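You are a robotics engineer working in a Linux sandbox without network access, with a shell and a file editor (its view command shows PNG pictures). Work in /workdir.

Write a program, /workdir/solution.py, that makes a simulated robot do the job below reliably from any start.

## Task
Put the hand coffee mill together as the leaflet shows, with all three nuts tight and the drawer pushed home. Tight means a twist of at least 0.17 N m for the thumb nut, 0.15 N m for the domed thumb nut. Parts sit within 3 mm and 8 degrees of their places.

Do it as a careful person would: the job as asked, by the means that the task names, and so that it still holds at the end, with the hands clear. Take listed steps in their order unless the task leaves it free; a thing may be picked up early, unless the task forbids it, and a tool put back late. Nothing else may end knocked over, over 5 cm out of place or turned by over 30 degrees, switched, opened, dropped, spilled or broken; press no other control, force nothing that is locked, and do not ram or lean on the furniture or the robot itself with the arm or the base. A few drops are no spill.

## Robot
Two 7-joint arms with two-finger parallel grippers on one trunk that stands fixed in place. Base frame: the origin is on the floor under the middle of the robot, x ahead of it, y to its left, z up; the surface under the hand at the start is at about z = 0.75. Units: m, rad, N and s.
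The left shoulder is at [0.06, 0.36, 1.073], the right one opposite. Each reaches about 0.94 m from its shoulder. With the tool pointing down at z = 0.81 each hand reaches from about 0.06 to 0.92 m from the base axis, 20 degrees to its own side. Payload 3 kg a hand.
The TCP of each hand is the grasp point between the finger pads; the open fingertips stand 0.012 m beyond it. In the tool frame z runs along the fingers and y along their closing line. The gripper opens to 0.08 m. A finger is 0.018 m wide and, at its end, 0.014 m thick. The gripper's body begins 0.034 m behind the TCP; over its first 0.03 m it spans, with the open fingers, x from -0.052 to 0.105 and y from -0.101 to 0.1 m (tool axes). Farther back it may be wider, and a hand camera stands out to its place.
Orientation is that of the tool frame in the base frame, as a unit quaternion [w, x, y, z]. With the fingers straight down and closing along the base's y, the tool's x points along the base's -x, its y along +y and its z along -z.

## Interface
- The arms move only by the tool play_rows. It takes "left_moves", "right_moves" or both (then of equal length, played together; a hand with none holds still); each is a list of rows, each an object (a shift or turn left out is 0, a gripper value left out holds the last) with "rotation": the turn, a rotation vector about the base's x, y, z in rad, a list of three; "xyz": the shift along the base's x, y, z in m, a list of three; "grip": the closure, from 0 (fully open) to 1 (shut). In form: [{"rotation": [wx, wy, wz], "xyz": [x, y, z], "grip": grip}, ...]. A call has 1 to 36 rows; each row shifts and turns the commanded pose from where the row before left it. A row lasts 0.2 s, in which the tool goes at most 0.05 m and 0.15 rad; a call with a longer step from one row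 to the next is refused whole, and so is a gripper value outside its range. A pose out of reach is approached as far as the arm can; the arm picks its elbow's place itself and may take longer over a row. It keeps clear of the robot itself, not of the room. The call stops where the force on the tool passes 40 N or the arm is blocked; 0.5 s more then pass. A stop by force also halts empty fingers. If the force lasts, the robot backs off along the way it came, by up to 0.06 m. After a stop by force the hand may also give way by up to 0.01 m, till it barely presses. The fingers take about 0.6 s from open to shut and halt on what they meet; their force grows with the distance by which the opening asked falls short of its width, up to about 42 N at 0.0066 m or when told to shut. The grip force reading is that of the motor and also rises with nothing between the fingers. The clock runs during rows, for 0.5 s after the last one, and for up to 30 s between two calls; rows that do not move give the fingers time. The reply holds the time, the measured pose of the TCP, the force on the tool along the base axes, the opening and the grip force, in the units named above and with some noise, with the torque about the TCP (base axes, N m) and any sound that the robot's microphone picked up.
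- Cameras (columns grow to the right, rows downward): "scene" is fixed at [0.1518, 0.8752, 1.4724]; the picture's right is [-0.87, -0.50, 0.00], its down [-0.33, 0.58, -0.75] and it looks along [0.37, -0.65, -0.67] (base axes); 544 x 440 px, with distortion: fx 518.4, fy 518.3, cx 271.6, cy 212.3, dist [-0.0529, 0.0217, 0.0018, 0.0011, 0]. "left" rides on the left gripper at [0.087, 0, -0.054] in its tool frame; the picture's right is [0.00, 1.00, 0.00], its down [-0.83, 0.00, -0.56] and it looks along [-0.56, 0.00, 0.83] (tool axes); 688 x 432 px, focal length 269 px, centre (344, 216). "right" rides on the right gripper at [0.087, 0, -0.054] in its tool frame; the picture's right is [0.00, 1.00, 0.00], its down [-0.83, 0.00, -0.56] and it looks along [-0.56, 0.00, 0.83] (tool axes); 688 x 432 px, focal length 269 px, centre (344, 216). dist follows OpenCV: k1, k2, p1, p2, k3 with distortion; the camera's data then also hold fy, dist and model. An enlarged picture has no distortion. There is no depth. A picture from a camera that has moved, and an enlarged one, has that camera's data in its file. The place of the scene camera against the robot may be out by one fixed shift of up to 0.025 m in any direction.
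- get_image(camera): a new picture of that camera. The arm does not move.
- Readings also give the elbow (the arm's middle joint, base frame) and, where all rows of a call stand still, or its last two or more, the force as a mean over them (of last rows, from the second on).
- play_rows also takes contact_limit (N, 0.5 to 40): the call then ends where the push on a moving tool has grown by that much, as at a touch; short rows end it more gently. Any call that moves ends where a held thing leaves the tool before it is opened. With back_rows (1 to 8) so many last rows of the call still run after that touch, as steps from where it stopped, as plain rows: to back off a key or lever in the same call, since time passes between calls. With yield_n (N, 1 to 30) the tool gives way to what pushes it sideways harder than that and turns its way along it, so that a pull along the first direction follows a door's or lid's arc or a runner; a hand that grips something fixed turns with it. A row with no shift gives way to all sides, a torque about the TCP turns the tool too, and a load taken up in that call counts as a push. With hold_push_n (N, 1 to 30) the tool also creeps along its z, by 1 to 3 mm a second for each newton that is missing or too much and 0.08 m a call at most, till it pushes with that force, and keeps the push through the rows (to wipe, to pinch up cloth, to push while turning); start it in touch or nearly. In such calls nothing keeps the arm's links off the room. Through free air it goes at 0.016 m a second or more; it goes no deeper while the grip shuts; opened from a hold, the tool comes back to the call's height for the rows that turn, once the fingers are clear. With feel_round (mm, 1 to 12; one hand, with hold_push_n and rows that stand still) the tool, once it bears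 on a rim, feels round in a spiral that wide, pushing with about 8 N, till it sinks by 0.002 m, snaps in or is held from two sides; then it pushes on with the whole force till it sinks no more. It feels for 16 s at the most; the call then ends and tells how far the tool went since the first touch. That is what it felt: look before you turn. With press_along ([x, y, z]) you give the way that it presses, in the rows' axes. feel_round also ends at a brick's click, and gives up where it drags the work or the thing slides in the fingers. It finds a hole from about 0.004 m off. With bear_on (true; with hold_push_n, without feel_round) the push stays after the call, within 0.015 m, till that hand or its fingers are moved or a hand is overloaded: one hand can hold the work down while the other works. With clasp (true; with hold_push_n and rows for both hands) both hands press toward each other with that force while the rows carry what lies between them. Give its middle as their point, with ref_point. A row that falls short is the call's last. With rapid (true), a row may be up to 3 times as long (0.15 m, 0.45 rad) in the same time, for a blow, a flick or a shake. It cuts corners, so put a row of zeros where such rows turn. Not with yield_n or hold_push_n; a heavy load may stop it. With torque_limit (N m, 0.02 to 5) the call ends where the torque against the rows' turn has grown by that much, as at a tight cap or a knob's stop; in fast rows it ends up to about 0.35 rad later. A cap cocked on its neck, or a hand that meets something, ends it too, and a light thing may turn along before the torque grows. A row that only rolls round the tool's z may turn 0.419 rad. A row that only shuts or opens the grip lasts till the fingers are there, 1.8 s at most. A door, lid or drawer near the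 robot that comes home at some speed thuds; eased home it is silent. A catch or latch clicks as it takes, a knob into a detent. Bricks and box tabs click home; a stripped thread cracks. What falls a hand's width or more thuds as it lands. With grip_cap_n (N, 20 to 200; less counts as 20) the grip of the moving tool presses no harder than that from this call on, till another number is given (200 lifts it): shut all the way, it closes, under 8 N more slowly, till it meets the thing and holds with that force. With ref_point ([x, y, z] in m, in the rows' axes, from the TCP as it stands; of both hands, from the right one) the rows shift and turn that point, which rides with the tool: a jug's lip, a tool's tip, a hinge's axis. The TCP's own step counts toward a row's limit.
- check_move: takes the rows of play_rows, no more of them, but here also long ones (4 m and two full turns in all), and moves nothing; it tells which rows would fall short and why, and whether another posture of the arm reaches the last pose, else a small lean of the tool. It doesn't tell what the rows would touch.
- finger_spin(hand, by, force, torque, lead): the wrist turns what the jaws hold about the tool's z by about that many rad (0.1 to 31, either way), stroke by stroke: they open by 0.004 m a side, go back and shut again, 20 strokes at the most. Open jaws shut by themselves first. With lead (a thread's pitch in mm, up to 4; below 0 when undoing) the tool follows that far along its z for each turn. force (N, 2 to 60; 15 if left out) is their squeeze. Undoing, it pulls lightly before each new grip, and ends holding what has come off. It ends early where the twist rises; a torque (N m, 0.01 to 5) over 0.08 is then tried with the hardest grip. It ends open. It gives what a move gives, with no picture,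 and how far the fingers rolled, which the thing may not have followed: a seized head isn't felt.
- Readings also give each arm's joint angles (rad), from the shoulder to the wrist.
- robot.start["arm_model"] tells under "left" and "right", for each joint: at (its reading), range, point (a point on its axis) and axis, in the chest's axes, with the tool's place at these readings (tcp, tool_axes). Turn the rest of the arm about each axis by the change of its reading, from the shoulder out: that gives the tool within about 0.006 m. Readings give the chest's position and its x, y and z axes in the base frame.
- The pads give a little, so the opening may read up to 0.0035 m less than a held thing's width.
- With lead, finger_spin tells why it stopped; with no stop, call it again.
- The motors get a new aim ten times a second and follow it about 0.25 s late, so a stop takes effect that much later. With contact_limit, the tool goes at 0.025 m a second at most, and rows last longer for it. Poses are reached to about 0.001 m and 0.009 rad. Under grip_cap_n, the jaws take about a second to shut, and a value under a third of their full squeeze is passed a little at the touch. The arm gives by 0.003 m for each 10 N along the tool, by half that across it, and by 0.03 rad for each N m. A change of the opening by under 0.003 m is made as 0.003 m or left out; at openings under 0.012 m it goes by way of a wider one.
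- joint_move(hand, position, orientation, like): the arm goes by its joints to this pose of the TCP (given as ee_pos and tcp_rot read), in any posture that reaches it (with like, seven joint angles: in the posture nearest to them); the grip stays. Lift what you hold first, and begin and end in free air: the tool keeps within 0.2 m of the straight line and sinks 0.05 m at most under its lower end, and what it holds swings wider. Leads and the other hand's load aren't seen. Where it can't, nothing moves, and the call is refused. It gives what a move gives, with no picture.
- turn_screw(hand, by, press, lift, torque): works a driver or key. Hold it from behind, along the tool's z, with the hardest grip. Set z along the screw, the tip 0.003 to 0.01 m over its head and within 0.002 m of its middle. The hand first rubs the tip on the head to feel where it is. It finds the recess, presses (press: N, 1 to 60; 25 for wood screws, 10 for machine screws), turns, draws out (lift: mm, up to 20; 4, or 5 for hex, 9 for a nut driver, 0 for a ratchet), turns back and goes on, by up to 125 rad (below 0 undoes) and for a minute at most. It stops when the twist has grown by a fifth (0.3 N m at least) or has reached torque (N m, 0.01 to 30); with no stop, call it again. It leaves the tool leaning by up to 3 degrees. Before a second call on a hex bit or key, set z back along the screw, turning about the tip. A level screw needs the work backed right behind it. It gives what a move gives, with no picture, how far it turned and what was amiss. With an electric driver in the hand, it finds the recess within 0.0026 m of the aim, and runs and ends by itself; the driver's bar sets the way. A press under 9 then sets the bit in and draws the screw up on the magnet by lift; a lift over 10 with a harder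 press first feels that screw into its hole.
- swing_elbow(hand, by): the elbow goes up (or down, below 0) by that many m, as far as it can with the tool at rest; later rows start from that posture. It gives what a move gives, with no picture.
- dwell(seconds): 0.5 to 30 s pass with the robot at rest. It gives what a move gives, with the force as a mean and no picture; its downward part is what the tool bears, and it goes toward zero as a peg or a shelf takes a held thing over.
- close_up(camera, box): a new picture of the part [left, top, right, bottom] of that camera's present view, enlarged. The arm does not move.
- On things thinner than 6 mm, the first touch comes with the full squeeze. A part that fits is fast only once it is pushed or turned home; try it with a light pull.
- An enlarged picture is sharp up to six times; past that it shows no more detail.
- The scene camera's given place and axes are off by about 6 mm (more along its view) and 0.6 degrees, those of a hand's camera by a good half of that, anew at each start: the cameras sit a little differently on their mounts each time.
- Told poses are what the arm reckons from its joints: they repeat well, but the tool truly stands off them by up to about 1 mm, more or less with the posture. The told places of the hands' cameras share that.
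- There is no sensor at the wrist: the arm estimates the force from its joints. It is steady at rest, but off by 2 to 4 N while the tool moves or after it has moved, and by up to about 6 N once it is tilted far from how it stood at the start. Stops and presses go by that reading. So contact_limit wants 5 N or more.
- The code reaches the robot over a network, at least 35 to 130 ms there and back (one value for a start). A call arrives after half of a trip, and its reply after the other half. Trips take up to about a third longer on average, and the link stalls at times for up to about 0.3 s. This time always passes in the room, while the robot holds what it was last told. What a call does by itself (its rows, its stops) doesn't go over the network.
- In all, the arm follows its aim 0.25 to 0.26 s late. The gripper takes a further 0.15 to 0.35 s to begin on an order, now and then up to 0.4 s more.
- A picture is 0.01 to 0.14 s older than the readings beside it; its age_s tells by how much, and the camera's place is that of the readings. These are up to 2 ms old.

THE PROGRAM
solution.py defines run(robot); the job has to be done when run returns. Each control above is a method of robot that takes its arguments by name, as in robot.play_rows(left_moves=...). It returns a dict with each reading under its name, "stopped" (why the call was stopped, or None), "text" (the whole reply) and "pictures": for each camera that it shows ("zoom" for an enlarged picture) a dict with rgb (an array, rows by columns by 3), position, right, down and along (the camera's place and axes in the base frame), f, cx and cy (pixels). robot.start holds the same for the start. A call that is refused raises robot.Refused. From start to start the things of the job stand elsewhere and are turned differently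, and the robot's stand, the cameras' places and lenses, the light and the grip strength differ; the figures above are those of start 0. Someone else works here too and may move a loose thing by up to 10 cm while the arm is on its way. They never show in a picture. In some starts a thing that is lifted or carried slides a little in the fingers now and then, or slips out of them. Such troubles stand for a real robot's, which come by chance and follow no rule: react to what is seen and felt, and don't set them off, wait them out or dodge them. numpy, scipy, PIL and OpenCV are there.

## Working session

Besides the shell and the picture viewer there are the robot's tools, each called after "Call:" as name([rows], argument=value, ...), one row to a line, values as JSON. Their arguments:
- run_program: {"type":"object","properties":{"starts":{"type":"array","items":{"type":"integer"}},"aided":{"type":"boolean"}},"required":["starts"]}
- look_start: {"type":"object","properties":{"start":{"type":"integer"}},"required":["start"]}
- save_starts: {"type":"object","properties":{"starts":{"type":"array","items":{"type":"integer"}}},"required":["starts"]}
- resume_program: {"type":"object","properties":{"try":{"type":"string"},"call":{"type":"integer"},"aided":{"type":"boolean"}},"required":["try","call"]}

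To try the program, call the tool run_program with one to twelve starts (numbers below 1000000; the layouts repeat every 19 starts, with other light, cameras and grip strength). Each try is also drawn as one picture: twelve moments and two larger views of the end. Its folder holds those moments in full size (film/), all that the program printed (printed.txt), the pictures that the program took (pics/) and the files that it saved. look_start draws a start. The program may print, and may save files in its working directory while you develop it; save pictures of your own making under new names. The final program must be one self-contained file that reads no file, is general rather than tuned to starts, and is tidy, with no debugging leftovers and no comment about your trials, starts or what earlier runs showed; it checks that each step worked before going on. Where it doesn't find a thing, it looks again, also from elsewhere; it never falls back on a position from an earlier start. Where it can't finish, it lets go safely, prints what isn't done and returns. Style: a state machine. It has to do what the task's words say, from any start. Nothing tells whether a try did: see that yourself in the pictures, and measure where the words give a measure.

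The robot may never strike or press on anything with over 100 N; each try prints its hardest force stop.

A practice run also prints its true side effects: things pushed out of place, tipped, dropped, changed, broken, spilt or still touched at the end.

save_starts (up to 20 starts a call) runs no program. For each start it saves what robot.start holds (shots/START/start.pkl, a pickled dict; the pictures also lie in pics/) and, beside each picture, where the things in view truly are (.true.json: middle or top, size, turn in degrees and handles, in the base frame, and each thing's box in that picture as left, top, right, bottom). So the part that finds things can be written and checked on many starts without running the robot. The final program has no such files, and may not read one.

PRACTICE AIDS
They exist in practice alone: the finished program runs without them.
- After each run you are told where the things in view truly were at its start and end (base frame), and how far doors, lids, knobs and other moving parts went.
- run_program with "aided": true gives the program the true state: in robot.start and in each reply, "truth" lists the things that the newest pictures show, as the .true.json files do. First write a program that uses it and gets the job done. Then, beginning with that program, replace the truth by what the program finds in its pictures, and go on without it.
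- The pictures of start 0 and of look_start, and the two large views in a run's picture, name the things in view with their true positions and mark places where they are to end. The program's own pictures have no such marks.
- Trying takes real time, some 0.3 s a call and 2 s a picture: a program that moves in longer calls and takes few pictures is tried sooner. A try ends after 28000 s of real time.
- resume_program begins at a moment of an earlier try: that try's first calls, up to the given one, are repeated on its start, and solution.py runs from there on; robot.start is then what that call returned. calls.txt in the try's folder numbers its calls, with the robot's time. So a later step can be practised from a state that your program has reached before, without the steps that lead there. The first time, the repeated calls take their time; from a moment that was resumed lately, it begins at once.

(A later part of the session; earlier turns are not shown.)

```bash
cd /workdir && cat dev/c_parts.py dev/a_geom.py
```

```text
# --------------------------------------------------------------------------- the mill's parts

LID = 87                    # height of the case's top, mm
SQUARE = 100.7              # height of the middle of the square on the spindle, mm
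PITCH = 1 * MM              # of all three threads
STUD = 58.1                 # the studs stand this far out along both axes, mm
DRAWER_KNOB = np.array([0, -26.8, 19.5]) * MM       # where the drawer is pushed, in its axes


def cap(radius, foot, top, steps=6):
    """The corners of a rounded top."""
    angles = np.linspace(0, math.pi / 2, steps)[:-1]
    return [(radius * math.cos(a), foot + (top - foot) * math.sin(a)) for a in angles] + [(0, top)]


def case_shape():
    """The drawer's opening faces -y."""
    shape = Shape(2.0).box((-73.9, 73.9), (-73.9, 73.9), (75.4, LID)).circle(24.4, (0, 0, LID))
    shape.box((-73.5, 73.5), (-73.5, 73.5), (0, 12), edges=False)
    shape.box((-64, 64), (-64, 64), (12, 75.4), edges=False)
    for side in (-1, 1):
        shape.line(*[(side * x, y, LID) for x, y in ((24.5, 6.3), (33.6, 6.3), (33.6, -6.3), (24.5, -6.3))])
        shape.lathe([(2.9, LID), (2.9, 103.5), (2, 105.2), (0, 105.2)], (side * STUD, side * STUD, 0), soft=(1,))
    shape.cloud = shape.cloud[np.linalg.norm(shape.cloud[:, :2], axis=1) > 24.4 * MM]
    return shape


def opening_shape():
    """The rim of the drawer's opening in the case."""
    shape = Shape(1.5).line((-41.2, -64.2, 13), (-41.2, -64.2, 51.5), (41.2, -64.2, 51.5), (41.2, -64.2, 13))
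    return shape.box((-64, 64), (-64, 64), (12, 75.4), edges=False)


THREADED_TIP = [(2.85, 105.2), (2.85, 115.7), (1.9, 117.3), (0, 117.3)]


def spindle_shape():
    shape = Shape(0.7).lathe([(0, 0), (4, 0), (4, 13.2), (16.6, 13.2), (7.7, 37.2), (4.92, 37.2), (4.92, 96.2),
                              (0, 96.2)])
    shape.box((-3.25, 3.25), (-3.25, 3.25), (96.2, 105.2), edges=False)
    return shape.lathe(THREADED_TIP, soft=(1,))


def square_shape():
    """The spindle's upper end, about the middle of its square."""
    shape = Shape(0.3).box((-3.25, 3.25), (-3.25, 3.25), (-4.5, 4.5))
    shape.lathe([(4.92, -12), (4.92, -4.5), (0, -4.5)])
    return shape.lathe(THREADED_TIP, (0, 0, -SQUARE), soft=(1,))


def ears_shape():
    """The two lugs of the ring burr."""
    return Shape(1.0).box((22.8, 32.5), (-5, 5), (16, 20)).box((-22.8, -32.5), (-5, 5), (16, 20))


def ring_shape():
    return ears_shape().lathe([(15, 0), (22.5, 0), (23.5, 1), (23.5, 30), (22.5, 31), (18.45, 31), (12.9, 18), (15, 0)],
                              soft=(6,))


def hopper_shape():
    shape = Shape(1.2).lathe([(24.4, 0), (34.1, 0), (34.1, 3.9), (27.6, 3.9), (27.6, 9.2), (41.3, 39.9), (38.05, 39.9),
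                              (24.4, 8.4), (24.4, 0)], soft=(4, 7))
    shape.lathe([(5.4, 27), (11, 27), (11, 52.9), (10, 53.9), (5.4, 53.9), (5.4, 27)])
    for side in (-1, 1):
        shape.box((side * 32, side * 93), (-11, 11), (0, 3.5)).circle(4, (side * 82.2, 0, 3.5))
    return shape


def nut_shape():
    return Shape(0.6).lathe([(3.3, 0), (6.7, 0), (6.7, 8), (12.53, 8), (12.53, 17), (11.5, 18), (3.3, 18), (3.3, 0)])


def collar_shape():
    return Shape(0.7).lathe([(6.1, 0), (15, 0), (16, 1), (16, 7), (15, 8), (6.1, 8), (5.55, 4), (6.1, 0)], soft=(6,))


def crank_shape():
    """The hub lies at the origin, the knob along +x."""
    shape = Shape(0.8).lathe([(0, 0), (10.45, 0), (10.45, 9.4), (9.85, 10), (0, 10)])
    shape.line(*[(3.7 * x, 3.7 * y, 10) for x, y in ((1, 1), (-1, 1), (-1, -1), (1, -1), (1, 1))])
    shape.box((8.5, 91.9), (-5.6, 5.6), (4, 7.8))
    knob = [(0, 0), (5, 0), (5, 4), (6, 7.8), (6, 16.5), (9.8, 17.5), (12.85, 20.5)] + cap(12.85, 31.6, 38)
    return shape.lathe(knob, (85, 0, 0), soft=range(4, 12))


def dome_shape():
    return Shape(0.6).lathe([(0, 0), (12.53, 0), (12.53, 13.2)] + cap(12.2, 13.2, 19.5, 7), soft=range(4, 9))


def drawer_shape():
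    """The origin lies at the foot of the front's inner face, and the knob points along -y."""
    shape = Shape(2.0).box((-44.7, 44.7), (-7.6, 0), (0, 42)).box((-40, 40), (111.4, 116.2), (0, 36))
    shape.box((-35.2, 35.2), (0, 111.4), (0, 5))
    for side in (-1, 1):
        shape.box((side * 40, side * 35.2), (0, 111.4), (0, 36))
    knob = [(3.9, 0), (3.9, 7.5), (8.7, 10.4), (8.7, 17.7), (6.7, 19.2), (0, 19.2)]
    return shape.lathe(knob, (0, -7.6, 21), turn(X * math.pi / 2), soft=(2, 3))


def bottle_shape():
    """A square syrup bottle, which is no part of the mill."""
    return Shape(2.0).box((-24, 24), (-24, 24), (5, 105)).lathe([(14, 105), (14, 133), (10, 133)])


ROUND = 24                  # the symmetry of a part that looks alike all round
ACROSS, ALONG = (Y, -Y), (X, -X)

# Where the fingers may close on a part: the middle between them and the closing lines (None for any line across
# its z), in its axes; the width; how far the fingertips go past the middle; whether the part can be fitted so.
Pinch = namedtuple("Pinch", "centre closings width depth fits", defaults=(True,))


def seat(x, y, z, yaw=0.0):
    return pose(np.array([x, y, z]) * MM, yaw=yaw)


@dataclass(eq=False)
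class Part:
    """A part of the mill: what it looks like, how it is held and fitted, and what is known of it."""

    name: str
    shape: Shape
    symmetry: int                   # how many turns about its z look alike
    tint: tuple                     # see View.tint
    pinches: list
    entry: np.ndarray = None        # where the hand lets go of it, in the case's axes
    gates: tuple = ()               # how far before the entry the hand stops to take aim, mm
    way: tuple = (0, 0, 1)          # from the entry back along the way that it comes
    rest_of_way: float = 0          # how far it is then screwed or pushed on, mm
    twist: float = 0                # at which it counts as tight, N m
    reversible: bool = False
    frame: np.ndarray = None        # its pose when last seen
    known: bool = False
    mounted: bool = False
    done: bool = False
    spoilt: tuple = ()              # tool poses at which taking it has failed
    in_vain: tuple = ()             # places where it has been looked for since it was lost

    @cached_property
    def rests(self):
        """The ways in which it can lie by itself, upright first."""
        ups = thinned([Z, *stable_ups(self.shape)], self.symmetry, 0.3)
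        return [Rest(self.shape, up, self.symmetry) for up in ups if not (self.reversible and up[2] < -0.9)]

    @cached_property
    def leans(self):
        """The ways between those, in which it lies only when propped against something."""
        spiral = [turn(Z * 2.4 * k) @ turn(Y * math.acos(1 - k / 200)) @ Z for k in range(200 if self.reversible else 400)]
        ups = thinned([rest.up for rest in self.rests] + spiral, self.symmetry, 0.3 if self.symmetry == ROUND else 0.45)
        return [Rest(self.shape, up, self.symmetry) for up in ups if all(up is not rest.up for rest in self.rests)]

    @property
    def slack(self):
        """How far short of its entry it may come to rest, as a nut does on the start of its thread."""
        return (2 + 0.3 * self.rest_of_way) * MM

    @property
    def cloud(self):
        return carry(self.frame, self.shape.cloud)

    def corners(self, margin=6 * MM):
        return carry(self.frame, list(product(*(self.shape.bounds + [[-margin], [margin]]).T)))

    def middle(self, frame=None):
        return carry(self.frame if frame is None else frame, self.shape.bounds.mean(0))


def mill_parts():
    """The parts in the order of the leaflet."""
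    plate = [Pinch(48.3 * side * axis + 82 * Z, (axis, -axis), 51.3, 5) for axis in (Y, X) for side in (-1, 1)]
    walls = [Pinch((37.6 * side, y, 29), ALONG, 4.8, 7, y < 20) for y in (18, 56, 96) for side in (-1, 1)]
    nuts = [Part(f"{which} thumb nut", nut_shape(), ROUND, (0.15, -0.56), [Pinch((0, 0, 13), None, 25, 6.5)],
                 seat(side * STUD, side * STUD, 98), (11,), rest_of_way=7, twist=0.17)
            for which, side in (("first", 1), ("second", -1))]
    return [
        Part("case", case_shape(), 2, (0.35, -0.2), plate),
        Part("spindle", spindle_shape(), ROUND, (0.08, -0.06), [Pinch((0, 0, 82), None, 9.8, 6)],
             seat(0, 0, 54), (56, 17)),
        Part("ring burr", ring_shape(), 2, (0.04, 0.0),
             [Pinch((0, 0, 26), None, 47, 3.6), *(Pinch((0, 0, z), None, 47, 5, False) for z in (14, 4))],
             seat(0, 0, 67), (111, 24)),
        Part("hopper", hopper_shape(), 2, (0.44, -1.1),
             [Pinch((0, 0, 48.5), None, 22, 6), Pinch((0, 0, 51), None, 22, 4, False),
              Pinch((0, 0, 2), ACROSS, 68.2, 4, False)], seat(0, 0, LID, math.pi / 4), (91, 60, 21)),
        *nuts,
        Part("collar", collar_shape(), ROUND, (0.77, -0.13), [Pinch((0, 0, 4), None, 32, 2.8)],
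             seat(0, 0, 141), (34,), reversible=True),
        Part("crank", crank_shape(), 1, (0.07, 0.06),
             [Pinch((21, 0, 5.9), (Y,), 11.2, 4.7), Pinch((45, 0, 5.9), ACROSS, 11.2, 4.7, False),
              Pinch((85, 0, 27), None, 25.7, 6, False), Pinch((45, 0, 5.9), (Z, -Z), 3.8, 4, False)],
             seat(0, 0, 150), (33,)),
        Part("domed nut", dome_shape(), ROUND, (0.03, 0.03), [Pinch((0, 0, 6.6), None, 25, 5.2)],
             seat(0, 0, 165), (11,), rest_of_way=5, twist=0.15),
        Part("drawer", drawer_shape(), 1, (0.33, -0.27), [*walls, Pinch((0, 113.8, 29), ACROSS, 4.8, 7, False)],
             seat(0, -118, 12.8), (86,), (0, -1, 0), 53.8),
    ]
import math
from collections import Counter, namedtuple
from contextlib import suppress
from dataclasses import dataclass, replace
from enum import Enum, auto
from functools import cached_property
from itertools import islice, product

import cv2
import numpy as np
from scipy.spatial import ConvexHull, cKDTree
from scipy.spatial.transform import Rotation

MM = 1e-3
X, Y, Z = np.eye(3)
TABLE = 0.75


class Setback(Exception):
    """A step did not go as planned."""


# --------------------------------------------------------------------------- poses

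def turn(vector):
    return cv2.Rodrigues(np.asarray(vector, float))[0]


def turn_between(start, end):
    """The rotation vector, in the outer axes, that takes one orientation to another."""
    return Rotation.from_matrix(end[:3, :3] @ start[:3, :3].T).as_rotvec()


def pose(position=(0, 0, 0), rotation=None, yaw=0.0):
    result = np.eye(4)
    result[:3, :3] = turn(Z * yaw) if rotation is None else rotation
    result[:3, 3] = position
    return result


def inverse(frame):
    return pose(-frame[:3, :3].T @ frame[:3, 3], frame[:3, :3].T)


def carry(frame, points):
    return np.asarray(points) @ frame[:3, :3].T + frame[:3, 3]


def nudged(frame, step):
    """The frame shifted by step[:3] and turned about its origin by step[3:], in the outer axes."""
    return pose(frame[:3, 3] + step[:3], turn(step[3:]) @ frame[:3, :3])


def shifted(frame, shift):
    return pose(frame[:3, 3] + shift, frame[:3, :3])


def pivoted(frame, point, vector):
    """The frame turned about a point."""
    return pose(point, turn(vector)) @ shifted(frame, -point)


def apart(one, other):
    return np.linalg.norm(one[:3, 3] - other[:3, 3])


def yaw_of(frame):
    return math.atan2(frame[1, 0], frame[0, 0])


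def tilt_of(frame):
    return math.acos(np.clip(frame[2, 2], -1, 1))


def wrap(angle, period=2 * math.pi):
    return (angle + period / 2) % period - period / 2


def level(angle):
    return np.array([math.cos(angle), math.sin(angle), 0])


def unit(vector):
    return vector / np.maximum(np.linalg.norm(vector, axis=-1, keepdims=True), 1e-12)


# --------------------------------------------------------------------------- shapes

class Shape:
    """A rigid thing made of turned and box-shaped solids, with the edges that a camera sees of it.

    Measures are given in mm and kept in m.
    """

    def __init__(self, spacing=1.0):
        self.spacing = spacing * MM
        self.points, self.tangents = np.zeros((0, 3)), np.zeros((0, 3))
        self.lathes, self.boxes = [], []

    def _add(self, points, tangents):
        self.points = np.vstack([self.points, points])
        self.tangents = np.vstack([self.tangents, np.broadcast_to(tangents, points.shape)])
        return self

    def _shares(self, length, least=2):
        count = max(least, int(length / self.spacing))
        return (np.arange(count) + 0.5) / count

    def _ring(self, radius, height):
        angle = 2 * math.pi * self._shares(2 * math.pi * radius, 12)
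        out = np.stack([np.cos(angle), np.sin(angle), 0 * angle], 1)
        return out * radius + Z * height, np.cross(Z, out)

    def line(self, *corners):
        for a, b in zip(np.array(corners[:-1]) * MM, np.array(corners[1:]) * MM):
            self._add(a + np.outer(self._shares(np.linalg.norm(b - a)), b - a), unit(b - a))
        return self

    def circle(self, radius, at):
        points, tangents = self._ring(radius * MM, 0)
        return self._add(points + np.array(at) * MM, tangents)

    def box(self, xs, ys, zs, edges=True):
        self.boxes.append(np.sort([xs, ys, zs]).T * MM)
        if edges:
            for z in zs:
                self.line(*[(xs[i], ys[j], z) for i, j in ((0, 0), (0, 1), (1, 1), (1, 0), (0, 0))])
            for x in xs:
                for y in ys:
                    self.line((x, y, zs[0]), (x, y, zs[1]))
        return self

    def lathe(self, profile, at=(0, 0, 0), rotation=None, soft=()):
        """A turned solid from its (radius, height) corners; the soft ones show only in outline."""
        frame = pose(np.array(at) * MM, rotation)
        profile = np.array(profile) * MM
        self.lathes.append((frame, profile, soft))
        for i, (radius, height) in enumerate(profile):
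            closes = i == len(profile) - 1 and np.allclose(profile[0], profile[-1])
            if radius > 0 and i not in soft and not closes:
                points, tangents = self._ring(radius, height)
                self._add(carry(frame, points), tangents @ frame[:3, :3].T)
        return self

    def _outlines(self, eye):
        """Where the sight lines from the eye graze the turned solids."""
        for frame, profile, soft in self.lathes:
            e = carry(inverse(frame), eye)
            far, bearing = max(math.hypot(e[0], e[1]), 1e-9), math.atan2(e[1], e[0])
            rise, flare = np.diff(profile[:, 1]), np.diff(profile[:, 0])
            for (r, z), dr, dz in zip(profile, flare, rise):
                cosine = (r + dr / dz * (e[2] - z)) / far if abs(dz) > 0.4 * MM else 2
                for angle in (bearing + s * math.acos(cosine) for s in (-1, 1) if abs(cosine) < 1):
                    along = level(angle) * dr + Z * dz
                    points = level(angle) * r + Z * z + np.outer(self._shares(math.hypot(dr, dz), 1), along)
                    yield carry(frame, points), np.tile(frame[:3, :3] @ unit(along), (len(points), 1))
            for i in soft:
                points, tangents = self._ring(*profile[i])
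                out, sight = np.cross(tangents, Z), e - points
                before, after = (((out * rise[k] - Z * flare[k]) * sight).sum(1) for k in (i - 1, i))
                grazed = before * after < 0
                yield carry(frame, points[grazed]), tangents[grazed] @ frame[:3, :3].T

    @cached_property
    def cloud(self):
        """Points all over the surface, for keeping clear of it."""
        gap, patches = 3 * max(self.spacing, 1.6 * MM), []
        for low, high in self.boxes:
            ticks = [np.linspace(a, b, 2 + int((b - a) / gap)) for a, b in zip(low, high)]
            grid = np.stack(np.meshgrid(*ticks), -1).reshape(-1, 3)
            patches.append(grid[((grid == low) | (grid == high)).any(1)])
        for frame, profile, _ in self.lathes:
            for a, b in zip(profile[:-1], profile[1:]):
                for radius, height in np.linspace(a, b, 2 + int(np.linalg.norm(b - a) / gap))[1:]:
                    angle = np.linspace(0, 2 * math.pi, 6 + int(2 * math.pi * radius / gap), endpoint=False)
                    ring = np.stack([radius * np.cos(angle), radius * np.sin(angle), height + 0 * angle], 1)
                    patches.append(carry(frame, ring))
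        return np.vstack(patches)

    @cached_property
    def creases(self):
        """Points along the edges of its boxes, even those that are too faint for fitting."""
        return np.vstack([np.zeros((0, 3)), *(Shape(1.5).box(*box.T / MM).points for box in self.boxes)])

    @cached_property
    def bounds(self):
        return np.array([self.cloud.min(0), self.cloud.max(0)])

    def hides(self, points, eye):
        """Which of the points this shape hides from the eye."""
        middle, radius = self.bounds.mean(0), np.linalg.norm(np.ptp(self.bounds, axis=0)) / 2
        hidden = np.linalg.norm(np.cross(unit(eye - points), middle - eye), axis=1) < radius
        if hidden.any():
            hidden[hidden] = self._blocks(points[hidden], eye)
        return hidden

    def _blocks(self, points, eye):
        skin = 0.6 * MM
        ways = unit(eye - points)
        reach = np.linalg.norm(eye - points, axis=1)
        hidden = np.zeros(len(points), bool)
        with np.errstate(divide="ignore", invalid="ignore"):
            for low, high in self.boxes:
                a, b = (low + 0.05 * MM - points) / ways, (high - 0.05 * MM - points) / ways
                enter, leave = np.minimum(a, b).max(1), np.maximum(a, b).min(1)
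                hidden |= (leave > np.maximum(enter, skin)) & (enter < reach)
            for frame, profile, _ in self.lathes:
                o, d = carry(inverse(frame), points), ways @ frame[:3, :3]
                oo, od, dd = ((u[:, :2] * v[:, :2]).sum(1) for u, v in ((o, o), (o, d), (d, d)))
                for (r0, z0), (r1, z1) in zip(profile[:-1], profile[1:]):
                    if abs(z1 - z0) < 1e-6:
                        t = (z0 - o[:, 2]) / d[:, 2]
                        r = np.sqrt(oo + 2 * t * od + t * t * dd)
                        hidden |= (t > skin) & (t < reach) & ((r - r0) * (r - r1) < 0)
                        continue
                    slope = (r1 - r0) / (z1 - z0)
                    r, dr = r0 + slope * (o[:, 2] - z0), slope * d[:, 2]
                    a, b, c = dd - dr * dr, od - r * dr, oo - r * r
                    root = np.sqrt(b * b - a * c)
                    for t in ((-b - root) / a, (-b + root) / a):
                        z = o[:, 2] + t * d[:, 2]
                        hidden |= (t > skin) & (t < reach) & ((z - z0) * (z - z1) < 0)
        return hidden

    def edges(self, eye):
        """The edge points that are seen from the eye, with their directions."""
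        found = [(self.points, self.tangents), *self._outlines(eye)]
        points, tangents = (np.vstack(column) for column in zip(*found))
        seen = ~self.hides(points, eye)
        return points[seen], tangents[seen]
```

```bash
cd /workdir && cat dev/g_crew.py
```

```text
# --------------------------------------------------------------------------- getting about and looking

# Where the left camera looks down on the table from: its place, and the hand's heading and lean.
STATIONS = [*(((0.5, y, 1.2), 0, 0.46) for y in (0.55, 0.27, 0)),
            *(((0.75, y, 1.2), 0.9 * y - 3.1, 0.6) for y in (0, 0.28, 0.56))]
STEPS = (0 * X, -0.07 * X, 0.07 * Y)       # from a station to the places near it that give depth to its view
PERCHES = (LID + 1, LID + 14, LID + 40)     # the heights at which a fallen part may lie on the mill, mm
TABLE_TOP = np.array([[0.2, -0.3], [1.0, 0.85]])

# How far a pose may be out along and about the base's axes, by what is known of it.
LYING = (0.005, 0.005, 0.001, 0.003, 0.003, 0.08)
ANYHOW = (0.003, 0.003, 0.003, 0.04, 0.04, 0.04)
ROUGHLY = (0.006, 0.006, 0.003, 0.12, 0.12, 0.2)
SEATED = (0.001, 0.001, 0.002, 0.03, 0.03, 0.04)
ON_AXIS = (0.0004, 0.0004, 0.003, 0.01, 0.01, 0.04)
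MOUNT = (0.004, 0.004, 0.004, 0.006, 0.006, 0.006)
SAGS = (0.12, 0.27)             # the angles by which a part may well have given way in the fingers
SLIDES = (0.007, 0.014, 0.02)   # and how far it may have slid down in them
BESIDE = [5 * MM * level(angle) for angle in (0.4, 2.5, 4.6)]
DISTINCT, EVIDENT = 0.24, 55 * MM       # see distinctness and evidence
SEEN, PLAIN = 0.45, 0.62        # the share of its edges by which a part counts as found, and as found beyond doubt
BETTER = 0.08                   # how much more of them a less likely pose has to show


class NoWay(Setback):
    """An arm cannot get to where it was to go."""


def upright(frame):
    return pose((*frame[:2, 3], TABLE), yaw=yaw_of(frame))


def distinctness(shape, views, frame):
    """How much better the views bear out a shape at a frame than just beside it; one view alone counts for less."""
    beside = [support(laid([shape], views, shifted(frame, step))) for step in BESIDE]
    showing = sum(view.shows(carry(frame, shape.points[::9])).mean() > 0.3 for view in views)
    return (support(laid([shape], views, frame)) - np.mean(beside)) * min(showing / 2, 1)


def evidence(shape, views, frame):
    """The length of the edges that the views show of a shape at a frame, over what they show just beside it."""
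    here, *beside = (matches(laid([shape], views, shifted(frame, step))) for step in (0 * X, *BESIDE))
    return (here.sum() - len(here) * np.mean([one.sum() / max(len(one), 1) for one in beside])) * shape.spacing


def best_turn(shape, views, frame, most):
    """The frame turned about its z, by no more than so much, if the views plainly favour that; else the frame."""
    turns = [frame @ pose(yaw=angle) for angle in np.linspace(-most, most, 145)]
    scores = [(matches(laid([shape], views, one), 0.3 * MM) - 0.3).sum() for one in turns]
    return turns[np.argmax(scores)] if max(scores) > max(*scores[69:76], 0) + 10 else frame


def swung(frame, grip, angles):
    """A part's frame, swung either way by these angles about the line between the pads that grip it."""
    tool = frame @ grip
    return [pivoted(frame, carry(tool, Z * 7 * MM), tool[:3, 1] * angle * side) for angle in angles for side in (1, -1)]


def tint_factor(part, views, frame, white):
    """How well the colour at a frame suits a part, from 0 to 1, in the view where it does so best."""
    if part.tint is None:
        return 1
    tints = [tint for tint in (view.tint(part.shape, frame, white) for view in views) if tint is not None]
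    return max((math.exp(-(np.linalg.norm(tint - part.tint) / 0.45) ** 4) for tint in tints), default=0)


class Crew:
    """The two arms at the bench: how they get about, and how they find and measure the parts."""

    def __init__(self, robot):
        self.bench = Bench(Arm(robot, "left"), Arm(robot, "right"))
        self.hold = None
        self.first_views, self.first_seen = [], []      # the views of the first survey, and the parts that it found
        self.opening, self.square, self.ears = opening_shape(), square_shape(), ears_shape()

    # ---- getting about

    def travel(self, arm, goal, opening=None):
        """Takes an arm over everything to a goal: as it is, or with the hand righted, or after a change of posture."""
        hold = self.hold if self.hold and self.hold.arm is arm else None
        other, width = self.bench.other(arm), max(arm.opening, opening or 0)
        cloud = np.vstack([self.bench.cloud(hold and hold.part), other.cloud(other.tool, other.joints, other.opening)])
        for anew, righted in product((False, True), repeat=2):
            if anew and not righted and arm.solve(arm.aloft(goal)) is not None:
                arm.follow(self.bench.path(arm, arm.course(arm.aloft(arm.tool), 0), width, cloud, hold))
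                arm.change_posture(arm.aloft(goal))
            way = self.bench.route(arm, goal, righted, width, cloud, hold)
            if way is None:
                continue
            try:
                arm.follow(way, opening)
            except Blocked:
                self.bench.cruise = min(max(self.bench.cruise, arm.tool[2, 3]) + 0.05, TABLE + 0.35)
                raise
            arm.raise_elbow()
            if apart(arm.tool, goal) < 8 * MM:
                return
            if apart(arm.tool, goal) < 0.06:
                break
        raise NoWay(f"the {arm.side} arm finds no way")

    def park(self, arm):
        """Takes an arm aside. Where both work at the mill, the left one is the upper and has to leave first."""
        if apart(arm.tool, arm.parking) > 0.02:
            if arm is self.bench.right:
                self.park(self.bench.left)
            self.travel(arm, arm.parking)

    def call_in(self, arm):
        """Makes an arm ready for close work."""
        self.park(self.bench.other(arm))
        if not arm.calibrated:
            self.calibrate(arm, self.circle_case(arm), [self.bench.case.frame])

    # ---- pictures

    def screened(self, view):
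        return view.put_behind([(part.shape, part.frame) for part in self.bench.seen()])

    def look(self, arm, part=None, margin=9 * MM):
        """A view from where the hand is, enlarged round a part if one is given."""
        if self.hold:
            self.hold.part.frame = self.hold.arm.tool @ inverse(self.hold.grip)
        return self.screened(arm.look(part and part.corners(margin)))

    def look_from(self, arm, tools, part=None):
        """A view from the first of these tool poses that the arm gets to; None if there is none."""
        for tool in islice(tools, 3):
            with suppress(NoWay, Refused):
                self.travel(arm, tool, SPAN)
                return self.look(arm, part, 15 * MM)
        return None

    def tour(self, steps):
        """For each station, the views from these steps beside it."""
        arm, groups = self.bench.left, []
        self.park(self.bench.right)
        for place, heading, lean in STATIONS:
            tool = stance((0, 0, 0), heading, lean)
            tool = shifted(tool, place - (tool @ CAMERA)[:3, 3])
            groups.append([self.look_from(arm, [shifted(tool, step)]) for step in steps])
        return [group for group in groups if all(group)]

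    # ---- the case

    def circle_case(self, arm):
        """Close views of the case from each side that the arm can reach."""
        case, views = self.bench.case, []
        bearing = arm.bearing(case.frame[:3, 3])
        asides = sorted(wrap(yaw_of(case.frame) - bearing + k * math.pi / 2 - 0.7 * arm.handed) for k in range(4))
        for aside in asides[::int(arm.handed)]:
            heading = bearing + aside + 0.7 * arm.handed
            tools = self.bench.viewpoints(arm, carry(case.frame, Z * 0.07), 0.11, heading, (-0.3, 0, 0.3))
            views.append(self.look_from(arm, tools, case))
        return [view for view in views if view]

    def calibrate(self, arm, views, guesses, reach=0.012):
        """Works out together how a camera sits on its hand and where the case stands, near one of some guesses."""
        case = self.bench.case

        def fit(guess):
            def place(numbers):
                frame, mount = nudged(guess, numbers[:6]), nudged(arm.mount, numbers[6:])
                return [(view, case.shape, inverse(view.told @ mount) @ frame) for view in views]

            numbers, met = adjust(place, np.zeros(12), (0.01, 0.01, 0.0005, 0.001, 0.001, 0.05, *MOUNT), reach)
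            return met, nudged(guess, numbers[:6]), nudged(arm.mount, numbers[6:])

        fits = [fit(upright(guess)) for guess in guesses if len(views) > 1]
        met, frame, mount = max(fits, key=lambda entry: entry[0], default=(0, None, None))
        if met < SEEN:
            case.known = False
            raise Setback("the case is not to be seen")
        arm.mount, arm.calibrated = mount, True
        self.bench.note(case, frame)
        for view in views:
            view.camera = view.told @ mount

    def orient_case(self, views):
        """Of the bare case's four sides, finds the one with the drawer's opening."""
        case = self.bench.case
        if self.bench.spindle.mounted:
            return
        frames = [case.frame @ pose(yaw=k * math.pi / 2) for k in range(4)]
        tops = [support(laid([case.shape], views, frame)) for frame in frames[:2]]
        fronts = frames[int(np.argmax(tops))::2]
        self.bench.note(case, max(fronts, key=lambda frame: (matches(laid([self.opening], views, frame)) - 0.3).sum()))

    def face_case(self, arm, heading):
        """Measures the case with the hand turned about as it will be for its work there."""
        target = carry(self.bench.case.frame, Z * 0.07)
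        if self.look_from(arm, self.bench.viewpoints(arm, target, 0.11, heading, (-0.3, 0))):
            self.sight_case(arm)

    def sight_case(self, arm):
        """Measures the case afresh from where the hand is."""
        case, shapes = self.bench.case, [self.bench.case.shape, self.opening]
        view = self.look(arm, case)
        guess = shifted(upright(case.frame), Z * np.clip(case.frame[2, 3] - TABLE, -1.5 * MM, 1.5 * MM))
        for reach in (3 * MM, 12 * MM):
            frame, met = locate(shapes, [view], guess, LYING, reach)
            if met > SEEN:
                self.bench.place_case(frame)
                return
        case.known = False
        raise Setback("the case is not where it was seen")

    def sight_square(self, arm):
        """Measures where the spindle's upper end stands and, if its square is in plain sight, how that is turned;
        tells whether it is."""
        spindle = self.bench.spindle
        guess = pose(carry(self.bench.case.frame @ spindle.entry, Z * SQUARE * MM), yaw=yaw_of(spindle.frame))
        view = self.screened(arm.look(guess[:3, 3] + 0.018 * np.vstack([np.eye(3), -np.eye(3)])))
        view.screens = [screen for screen in view.screens if screen[0] is not spindle.shape]
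        fits = [locate([self.square], [view], guess @ pose(yaw=yaw), (0.002, 0.002, 0.0003, 0, 0, 0.3), 4 * MM)
                for yaw in np.radians((0, 22, 45, 67))]
        frame, met = max(fits, key=lambda fit: fit[1])
        plain = met > PLAIN and view.shows(carry(frame, list(product(*self.square.boxes[0].T)))).mean() > 0.7
        if met > SEEN:
            spindle.frame = pose(frame[:3, 3] - Z * SQUARE * MM, yaw=yaw_of(frame if plain else guess))
        return plain

    # ---- the other parts

    def fit(self, part, views, guess, leeway, reach):
        """Locates a part. The lugs alone show how the ring burr is turned, so they are looked for all round."""
        frame, met = locate([part.shape], views, guess, leeway, reach)
        if part is self.bench.ring:
            turned = best_turn(self.ears, views, frame, math.pi / 2)
            if turned is not frame:
                return locate([part.shape], views, turned, leeway, reach)
        return frame, met

    def match(self, part, view, guesses, leeway, reaches, least=SEEN):
        """Gives a part the pose that a view bears out near some guesses, the likeliest first; tells if there is one."""
        best = least
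        for reach, guess in product(reaches, guesses):
            frame, met = self.fit(part, [view], guess, np.array(leeway) * reach / reaches[0], reach)
            if met > best:
                part.frame, best = frame, met + BETTER
            if best > PLAIN + BETTER / 2:
                break
        return best > least

    def sight(self, arm, part, leeway, near=(), far=()):
        """Measures a part afresh from where the hand is; it may have come to one of some near or far frames."""
        return (self.match(part, self.look(arm, part), [part.frame, *near], leeway, (4 * MM, 10 * MM))
                or bool(far) and self.match(part, self.look(arm), far, ROUGHLY, (8 * MM,), (SEEN + PLAIN) / 2))

    def sight_crank(self, arm):
        """Measures how the mounted crank is turned, if enough of it is in sight."""
        crank = self.bench.crank
        view = self.look(arm, crank, 25 * MM)
        frame, met = locate([crank.shape], [view], best_turn(crank.shape, [view], crank.frame, 0.5),
                            (0.0005, 0.0005, 0.001, 0.01, 0.01, 0.05), 4 * MM)
        if met > SEEN:
            crank.frame = frame

    def gauge(self):
        """Measures how the held part sits between the fingers, and tells whether it could."""
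        arm, part, grip, _ = self.hold
        frame = arm.tool @ inverse(grip)
        near = [*(shifted(frame, -Z * slide) for slide in SLIDES), *swung(frame, grip, SAGS)]
        seen = self.sight(arm, part, ANYHOW, near, swung(frame, grip, np.arange(0.5, 1.9, 0.25)))
        self.hold = self.hold._replace(grip=inverse(part.frame) @ arm.tool)
        return seen

    def spot(self, part, views, places, most=8):
        """Where views from afar may show a part, as (score, frame), the likeliest first.

        Each place is a way of lying, the height of a surface and an area on it.
        """
        def rated(score, frame):
            return score * tint_factor(part, views, frame, self.bench.left.white), frame

        def free(frame):
            solid = carry(frame, part.shape.cloud[::7])
            taller = self.bench.fixed[self.bench.fixed[:, 2] > solid[:, 2].max() + 0.06]
            return ((taken.query(solid[solid[:, 2] > solid[:, 2].min() + 6 * MM])[0] < 3 * MM).mean() < 0.2
                    and (np.linalg.norm((taller - part.middle(frame))[:, :2], axis=1) > 8 * MM).all())

        taken = cKDTree(np.vstack([np.zeros((1, 3)), *(one.cloud for one in self.bench.seen())]))
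        views = [self.screened(view) for view in views]
        found, frames = [rated(*entry) for place in places for entry in scan(views, *place) if free(entry[1])], []
        for _, frame in ranked(found):
            if not any(apart(frame, one) < 8 * MM and np.allclose(frame, one, atol=0.3) for one in frames):
                frames.append(frame)
            if len(frames) == most:
                break
        leeway = LYING if all(height == TABLE for _, height, _ in places) else ROUGHLY
        fits = filter(free, (locate([part.shape], views, frame, leeway, 6 * MM)[0] for frame in frames))
        return ranked(rated(distinctness(part.shape, views, frame), frame) for frame in fits)

    def make_out(self, part, views, guesses):
        """The pose near some guesses that close views bear out best, and how well; the part may lie in another way."""
        def merit(frame):
            rise = lowest(part.shape, frame) - TABLE
            doubt = 0.25 + 0.05 * (tilt_of(frame) > 0.1) + 0.12 * (4 * MM < rise < 30 * MM) + (rise < -4 * MM)
            return (matches(laid([part.shape], views, frame)) - doubt).sum()

        def best_of(frames):
            return max((self.fit(part, views, frame, ROUGHLY, 8 * MM) for frame in frames), key=lambda fit: merit(fit[0]))

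        def rivals(rests):
            found = ranked(one for rest in rests for one in scan(views, rest, z, start[:2] + [[-0.047], [0.047]], 3))
            return [one for _, one in found[:12]]

        def refined(frames):
            frame, met = best_of(frames)
            for _ in range(2):
                if met < PLAIN:
                    axes = [*frame[:3, :3].T, *-frame[:3, :3].T]
                    frame, met = best_of([frame, *(pivoted(frame, part.middle(frame), 0.25 * axis) for axis in axes)])
            return frame, met

        frame, met = best_of(guesses)
        (x, y, _), start, z = part.middle(frame), part.middle(guesses[0]), max(lowest(part.shape, guesses[0]), TABLE)
        if met < PLAIN or tilt_of(frame) > 0.1:
            round_ones = (shifted(rest.frame, (x, y, z)) for rest in part.rests if len(rest.yaws) == 1)
            frame, met = refined([frame, *rivals(part.rests), *round_ones])
        if met < (SEEN + PLAIN) / 2:
            frame, met = refined([frame, *rivals(part.leans)])
        return frame, met * (lowest(part.shape, frame) > TABLE - 4 * MM)

    def stands(self, part, frame):
        """An arm that can look closely at a part at a frame, and its viewpoints on two sides of it."""
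        target, radius = part.middle(frame), np.ptp(part.shape.bounds, axis=0).max() / 2
        for arm in self.bench.arms:
            headings = arm.bearing(target) + np.array([0.7, -0.9]) * -arm.handed
            sides = [list(islice(self.bench.viewpoints(arm, target, radius, one, (0, 0.3)), 3)) for one in headings]
            if all(sides):
                return arm, sides
        return None

    def examine(self, part, *guesses):
        """Looks closely whether a part lies near some guesses, and takes note of it if so; None if no arm can."""
        arm, sides = self.stands(part, guesses[0]) or (None, None)
        if arm is None:
            return None
        self.call_in(arm)
        last, part.frame = part.frame, guesses[0]
        views = [view for view in (self.look_from(arm, tools, part) for tools in sides) if view]
        frame, met = self.make_out(part, views, guesses) if views else (None, 0)
        part.frame = last
        if (met > SEEN and evidence(part.shape, views, frame) > EVIDENT
                and (met > PLAIN or met * tint_factor(part, views, frame, arm.white) > SEEN)):
            self.bench.note(part, frame)
        return part.known

    def confirm(self, part, spots):
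        """Examines the likeliest spots till one holds the part; those that were in vain before count for less."""
        def near(frame, place):
            return np.linalg.norm((part.middle(frame) - place)[:2]) < 15 * MM

        def promise(spot):
            return spot[0] * 0.6 ** sum(near(spot[1], place) for place in part.in_vain)

        spots, looks = sorted((spot for spot in spots if spot[0] > DISTINCT / 2), key=promise, reverse=True), 0
        while spots and looks < 3 and not part.known:
            place = part.middle(spots[0][1])
            looks += self.examine(part, *(frame for _, frame in spots if near(frame, place))) is not None
            spots = [spot for spot in spots if not near(spot[1], place)]
            part.in_vain = () if part.known else (*part.in_vain, place)
        return part.known

    def search(self, part, views, area):
        """Looks for a part in these views, lying in any way on the table or on the mill."""
        spots = self.spot(part, views, [(rest, TABLE, area) for rest in part.rests], 14)
        if part is not self.bench.drawer:
            top, around = (self.bench.case.frame[:2, 3] + [[-half], [half]] for half in (0.096, 0.168))
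            spots += self.spot(part, views, [(rest, TABLE + one * MM, top) for rest in part.rests for one in PERCHES], 14)
            spots += self.spot(part, views, [(lean, TABLE, around) for lean in part.leans])
        return self.confirm(part, spots)

    def search_table(self, part, attempt):
        """Looks for a part from all stations; if it has left its first place, only at what has changed since."""
        views = [view for view, in self.tour([STEPS[attempt % len(STEPS)]])]
        for view in views if part in self.first_seen else ():
            view.earlier = min(self.first_views, key=lambda one: apart(one.told, view.told))
            view.earlier.camera = view.earlier.told @ self.bench.left.mount
        return self.search(part, views, TABLE_TOP)

    def search_near(self, part):
        """Looks for a part round the place where it was last."""
        arm, last = self.bench.left, np.array([*part.middle()[:2], TABLE])
        self.call_in(arm)
        views = self.circle_case(arm) if np.linalg.norm(last - self.bench.case.frame[:3, 3]) < 0.14 else []
        for aside, lean in ((0.6, 0.45), (-2.4, 0.6)):
            tool = stance((0, 0, 0), arm.bearing(last) + aside, lean)
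            tools = (shifted(tool, last + Z * 0.36 - back * level(arm.bearing(last)) - (tool @ CAMERA)[:3, 3])
                     for back in np.arange(0, 0.3, 0.04))
            views.append(self.look_from(arm, (one for one in tools if self.bench.ease(arm, [one], SPAN, self.bench.cloud()))))
        return self.search(part, [view for view in views if view], last[:2] + [[-0.216], [0.216]])

    def search_entry(self, part):
        """Looks for a part on its way into the mill, if that is where it was last."""
        entry, way = self.bench.nearest_entry(part), self.bench.way(part)
        off = (part.frame - entry)[:3, 3] * (1, 1, 0)
        return (np.linalg.norm(np.cross(off, way)) < 0.025 and np.linalg.norm(off) < 0.07
                and self.examine(part, *(shifted(entry, way * (off @ way + step * MM)) for step in (0, 10, -10, 20))))

    def spot_case(self, far):
        """Finds the case in views from the stations."""
        arm, case = self.bench.left, self.bench.case
        mill = [part for part in self.bench.parts if part.mounted]
        for part in (case, *mill):
            part.known = False
        groups = [far] if arm.calibrated else [far[:len(far) // 2], far[len(far) // 2:]]    # alike in their errors
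        spots = ranked(spot for group in groups for spot in self.spot(case, group, [(case.rests[0], TABLE, TABLE_TOP)], 5))
        for part in mill:
            part.known = True
        if not arm.calibrated:
            self.calibrate(arm, far, [frame for _, frame in spots[:4]])
        elif spots and spots[0][0] > DISTINCT / 2:
            frame, yaw = spots[0][1], yaw_of(case.frame)
            self.bench.note(case, pose(frame[:3, 3], yaw=yaw + wrap(yaw_of(frame) - yaw, math.pi / 2)))
        self.orient_case(far)

    def measure_case(self, far):
        """Measures the case, and the left camera with it, in views from the stations and in close ones."""
        views = [*map(self.screened, far), *self.circle_case(self.bench.left)]
        self.calibrate(self.bench.left, views, [self.bench.case.frame], 6 * MM)
        self.orient_case(views)

    def find_bottles(self, views):
        """Their smooth sides show poorly in a relief, so they are looked for by their shape."""
        bottle = Part("bottle", bottle_shape(), 4, None, [])
        for score, frame in self.spot(bottle, views, [(bottle.rests[0], TABLE, TABLE_TOP)], 14):
            foot = carry(frame, bottle.shape.cloud[::9] * (1, 1, 0))
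            if score > DISTINCT / 2 and all(covered(foot, one.cloud, 3 * MM).mean() < 0.1 for one in self.bench.seen()):
                self.bench.bottles.append(replace(bottle, shape=bottle_shape(), frame=frame, known=True))

    def survey(self):
        """Finds the parts, the largest first, and the relief of everything else on the table."""
        def reliefs():
            for view in (view for group in groups for view in group):
                view.camera = view.told @ bench.left.mount
            return np.vstack([relief(group) for group in groups])

        bench, groups = self.bench, self.tour(STEPS)
        firsts = [group[0] for group in groups]
        self.spot_case(firsts)
        bench.raise_skyline(reliefs())
        self.measure_case(firsts)
        points = reliefs()
        bench.bottles.clear()
        bench.raise_skyline(points)
        wanted = [part for part in (bench.drawer, bench.hopper, bench.crank, bench.ring, bench.spindle, bench.collar,
                                    *bench.nuts, bench.dome) if not part.known]
        for part in wanted:
            spots = self.spot(part, firsts, [(part.rests[0], TABLE, TABLE_TOP)])
            if spots and spots[0][0] > DISTINCT:
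                bench.note(part, spots[0][1])
        self.find_bottles(firsts)
        bench.raise_skyline(points)
        for part in wanted:
            if not part.known:
                self.confirm(part, self.spot(part, firsts, [(part.rests[0], TABLE, TABLE_TOP)]))
        bench.raise_skyline(points)
        if not self.first_views:
            self.first_views, self.first_seen = sum(groups, []), bench.seen()
```

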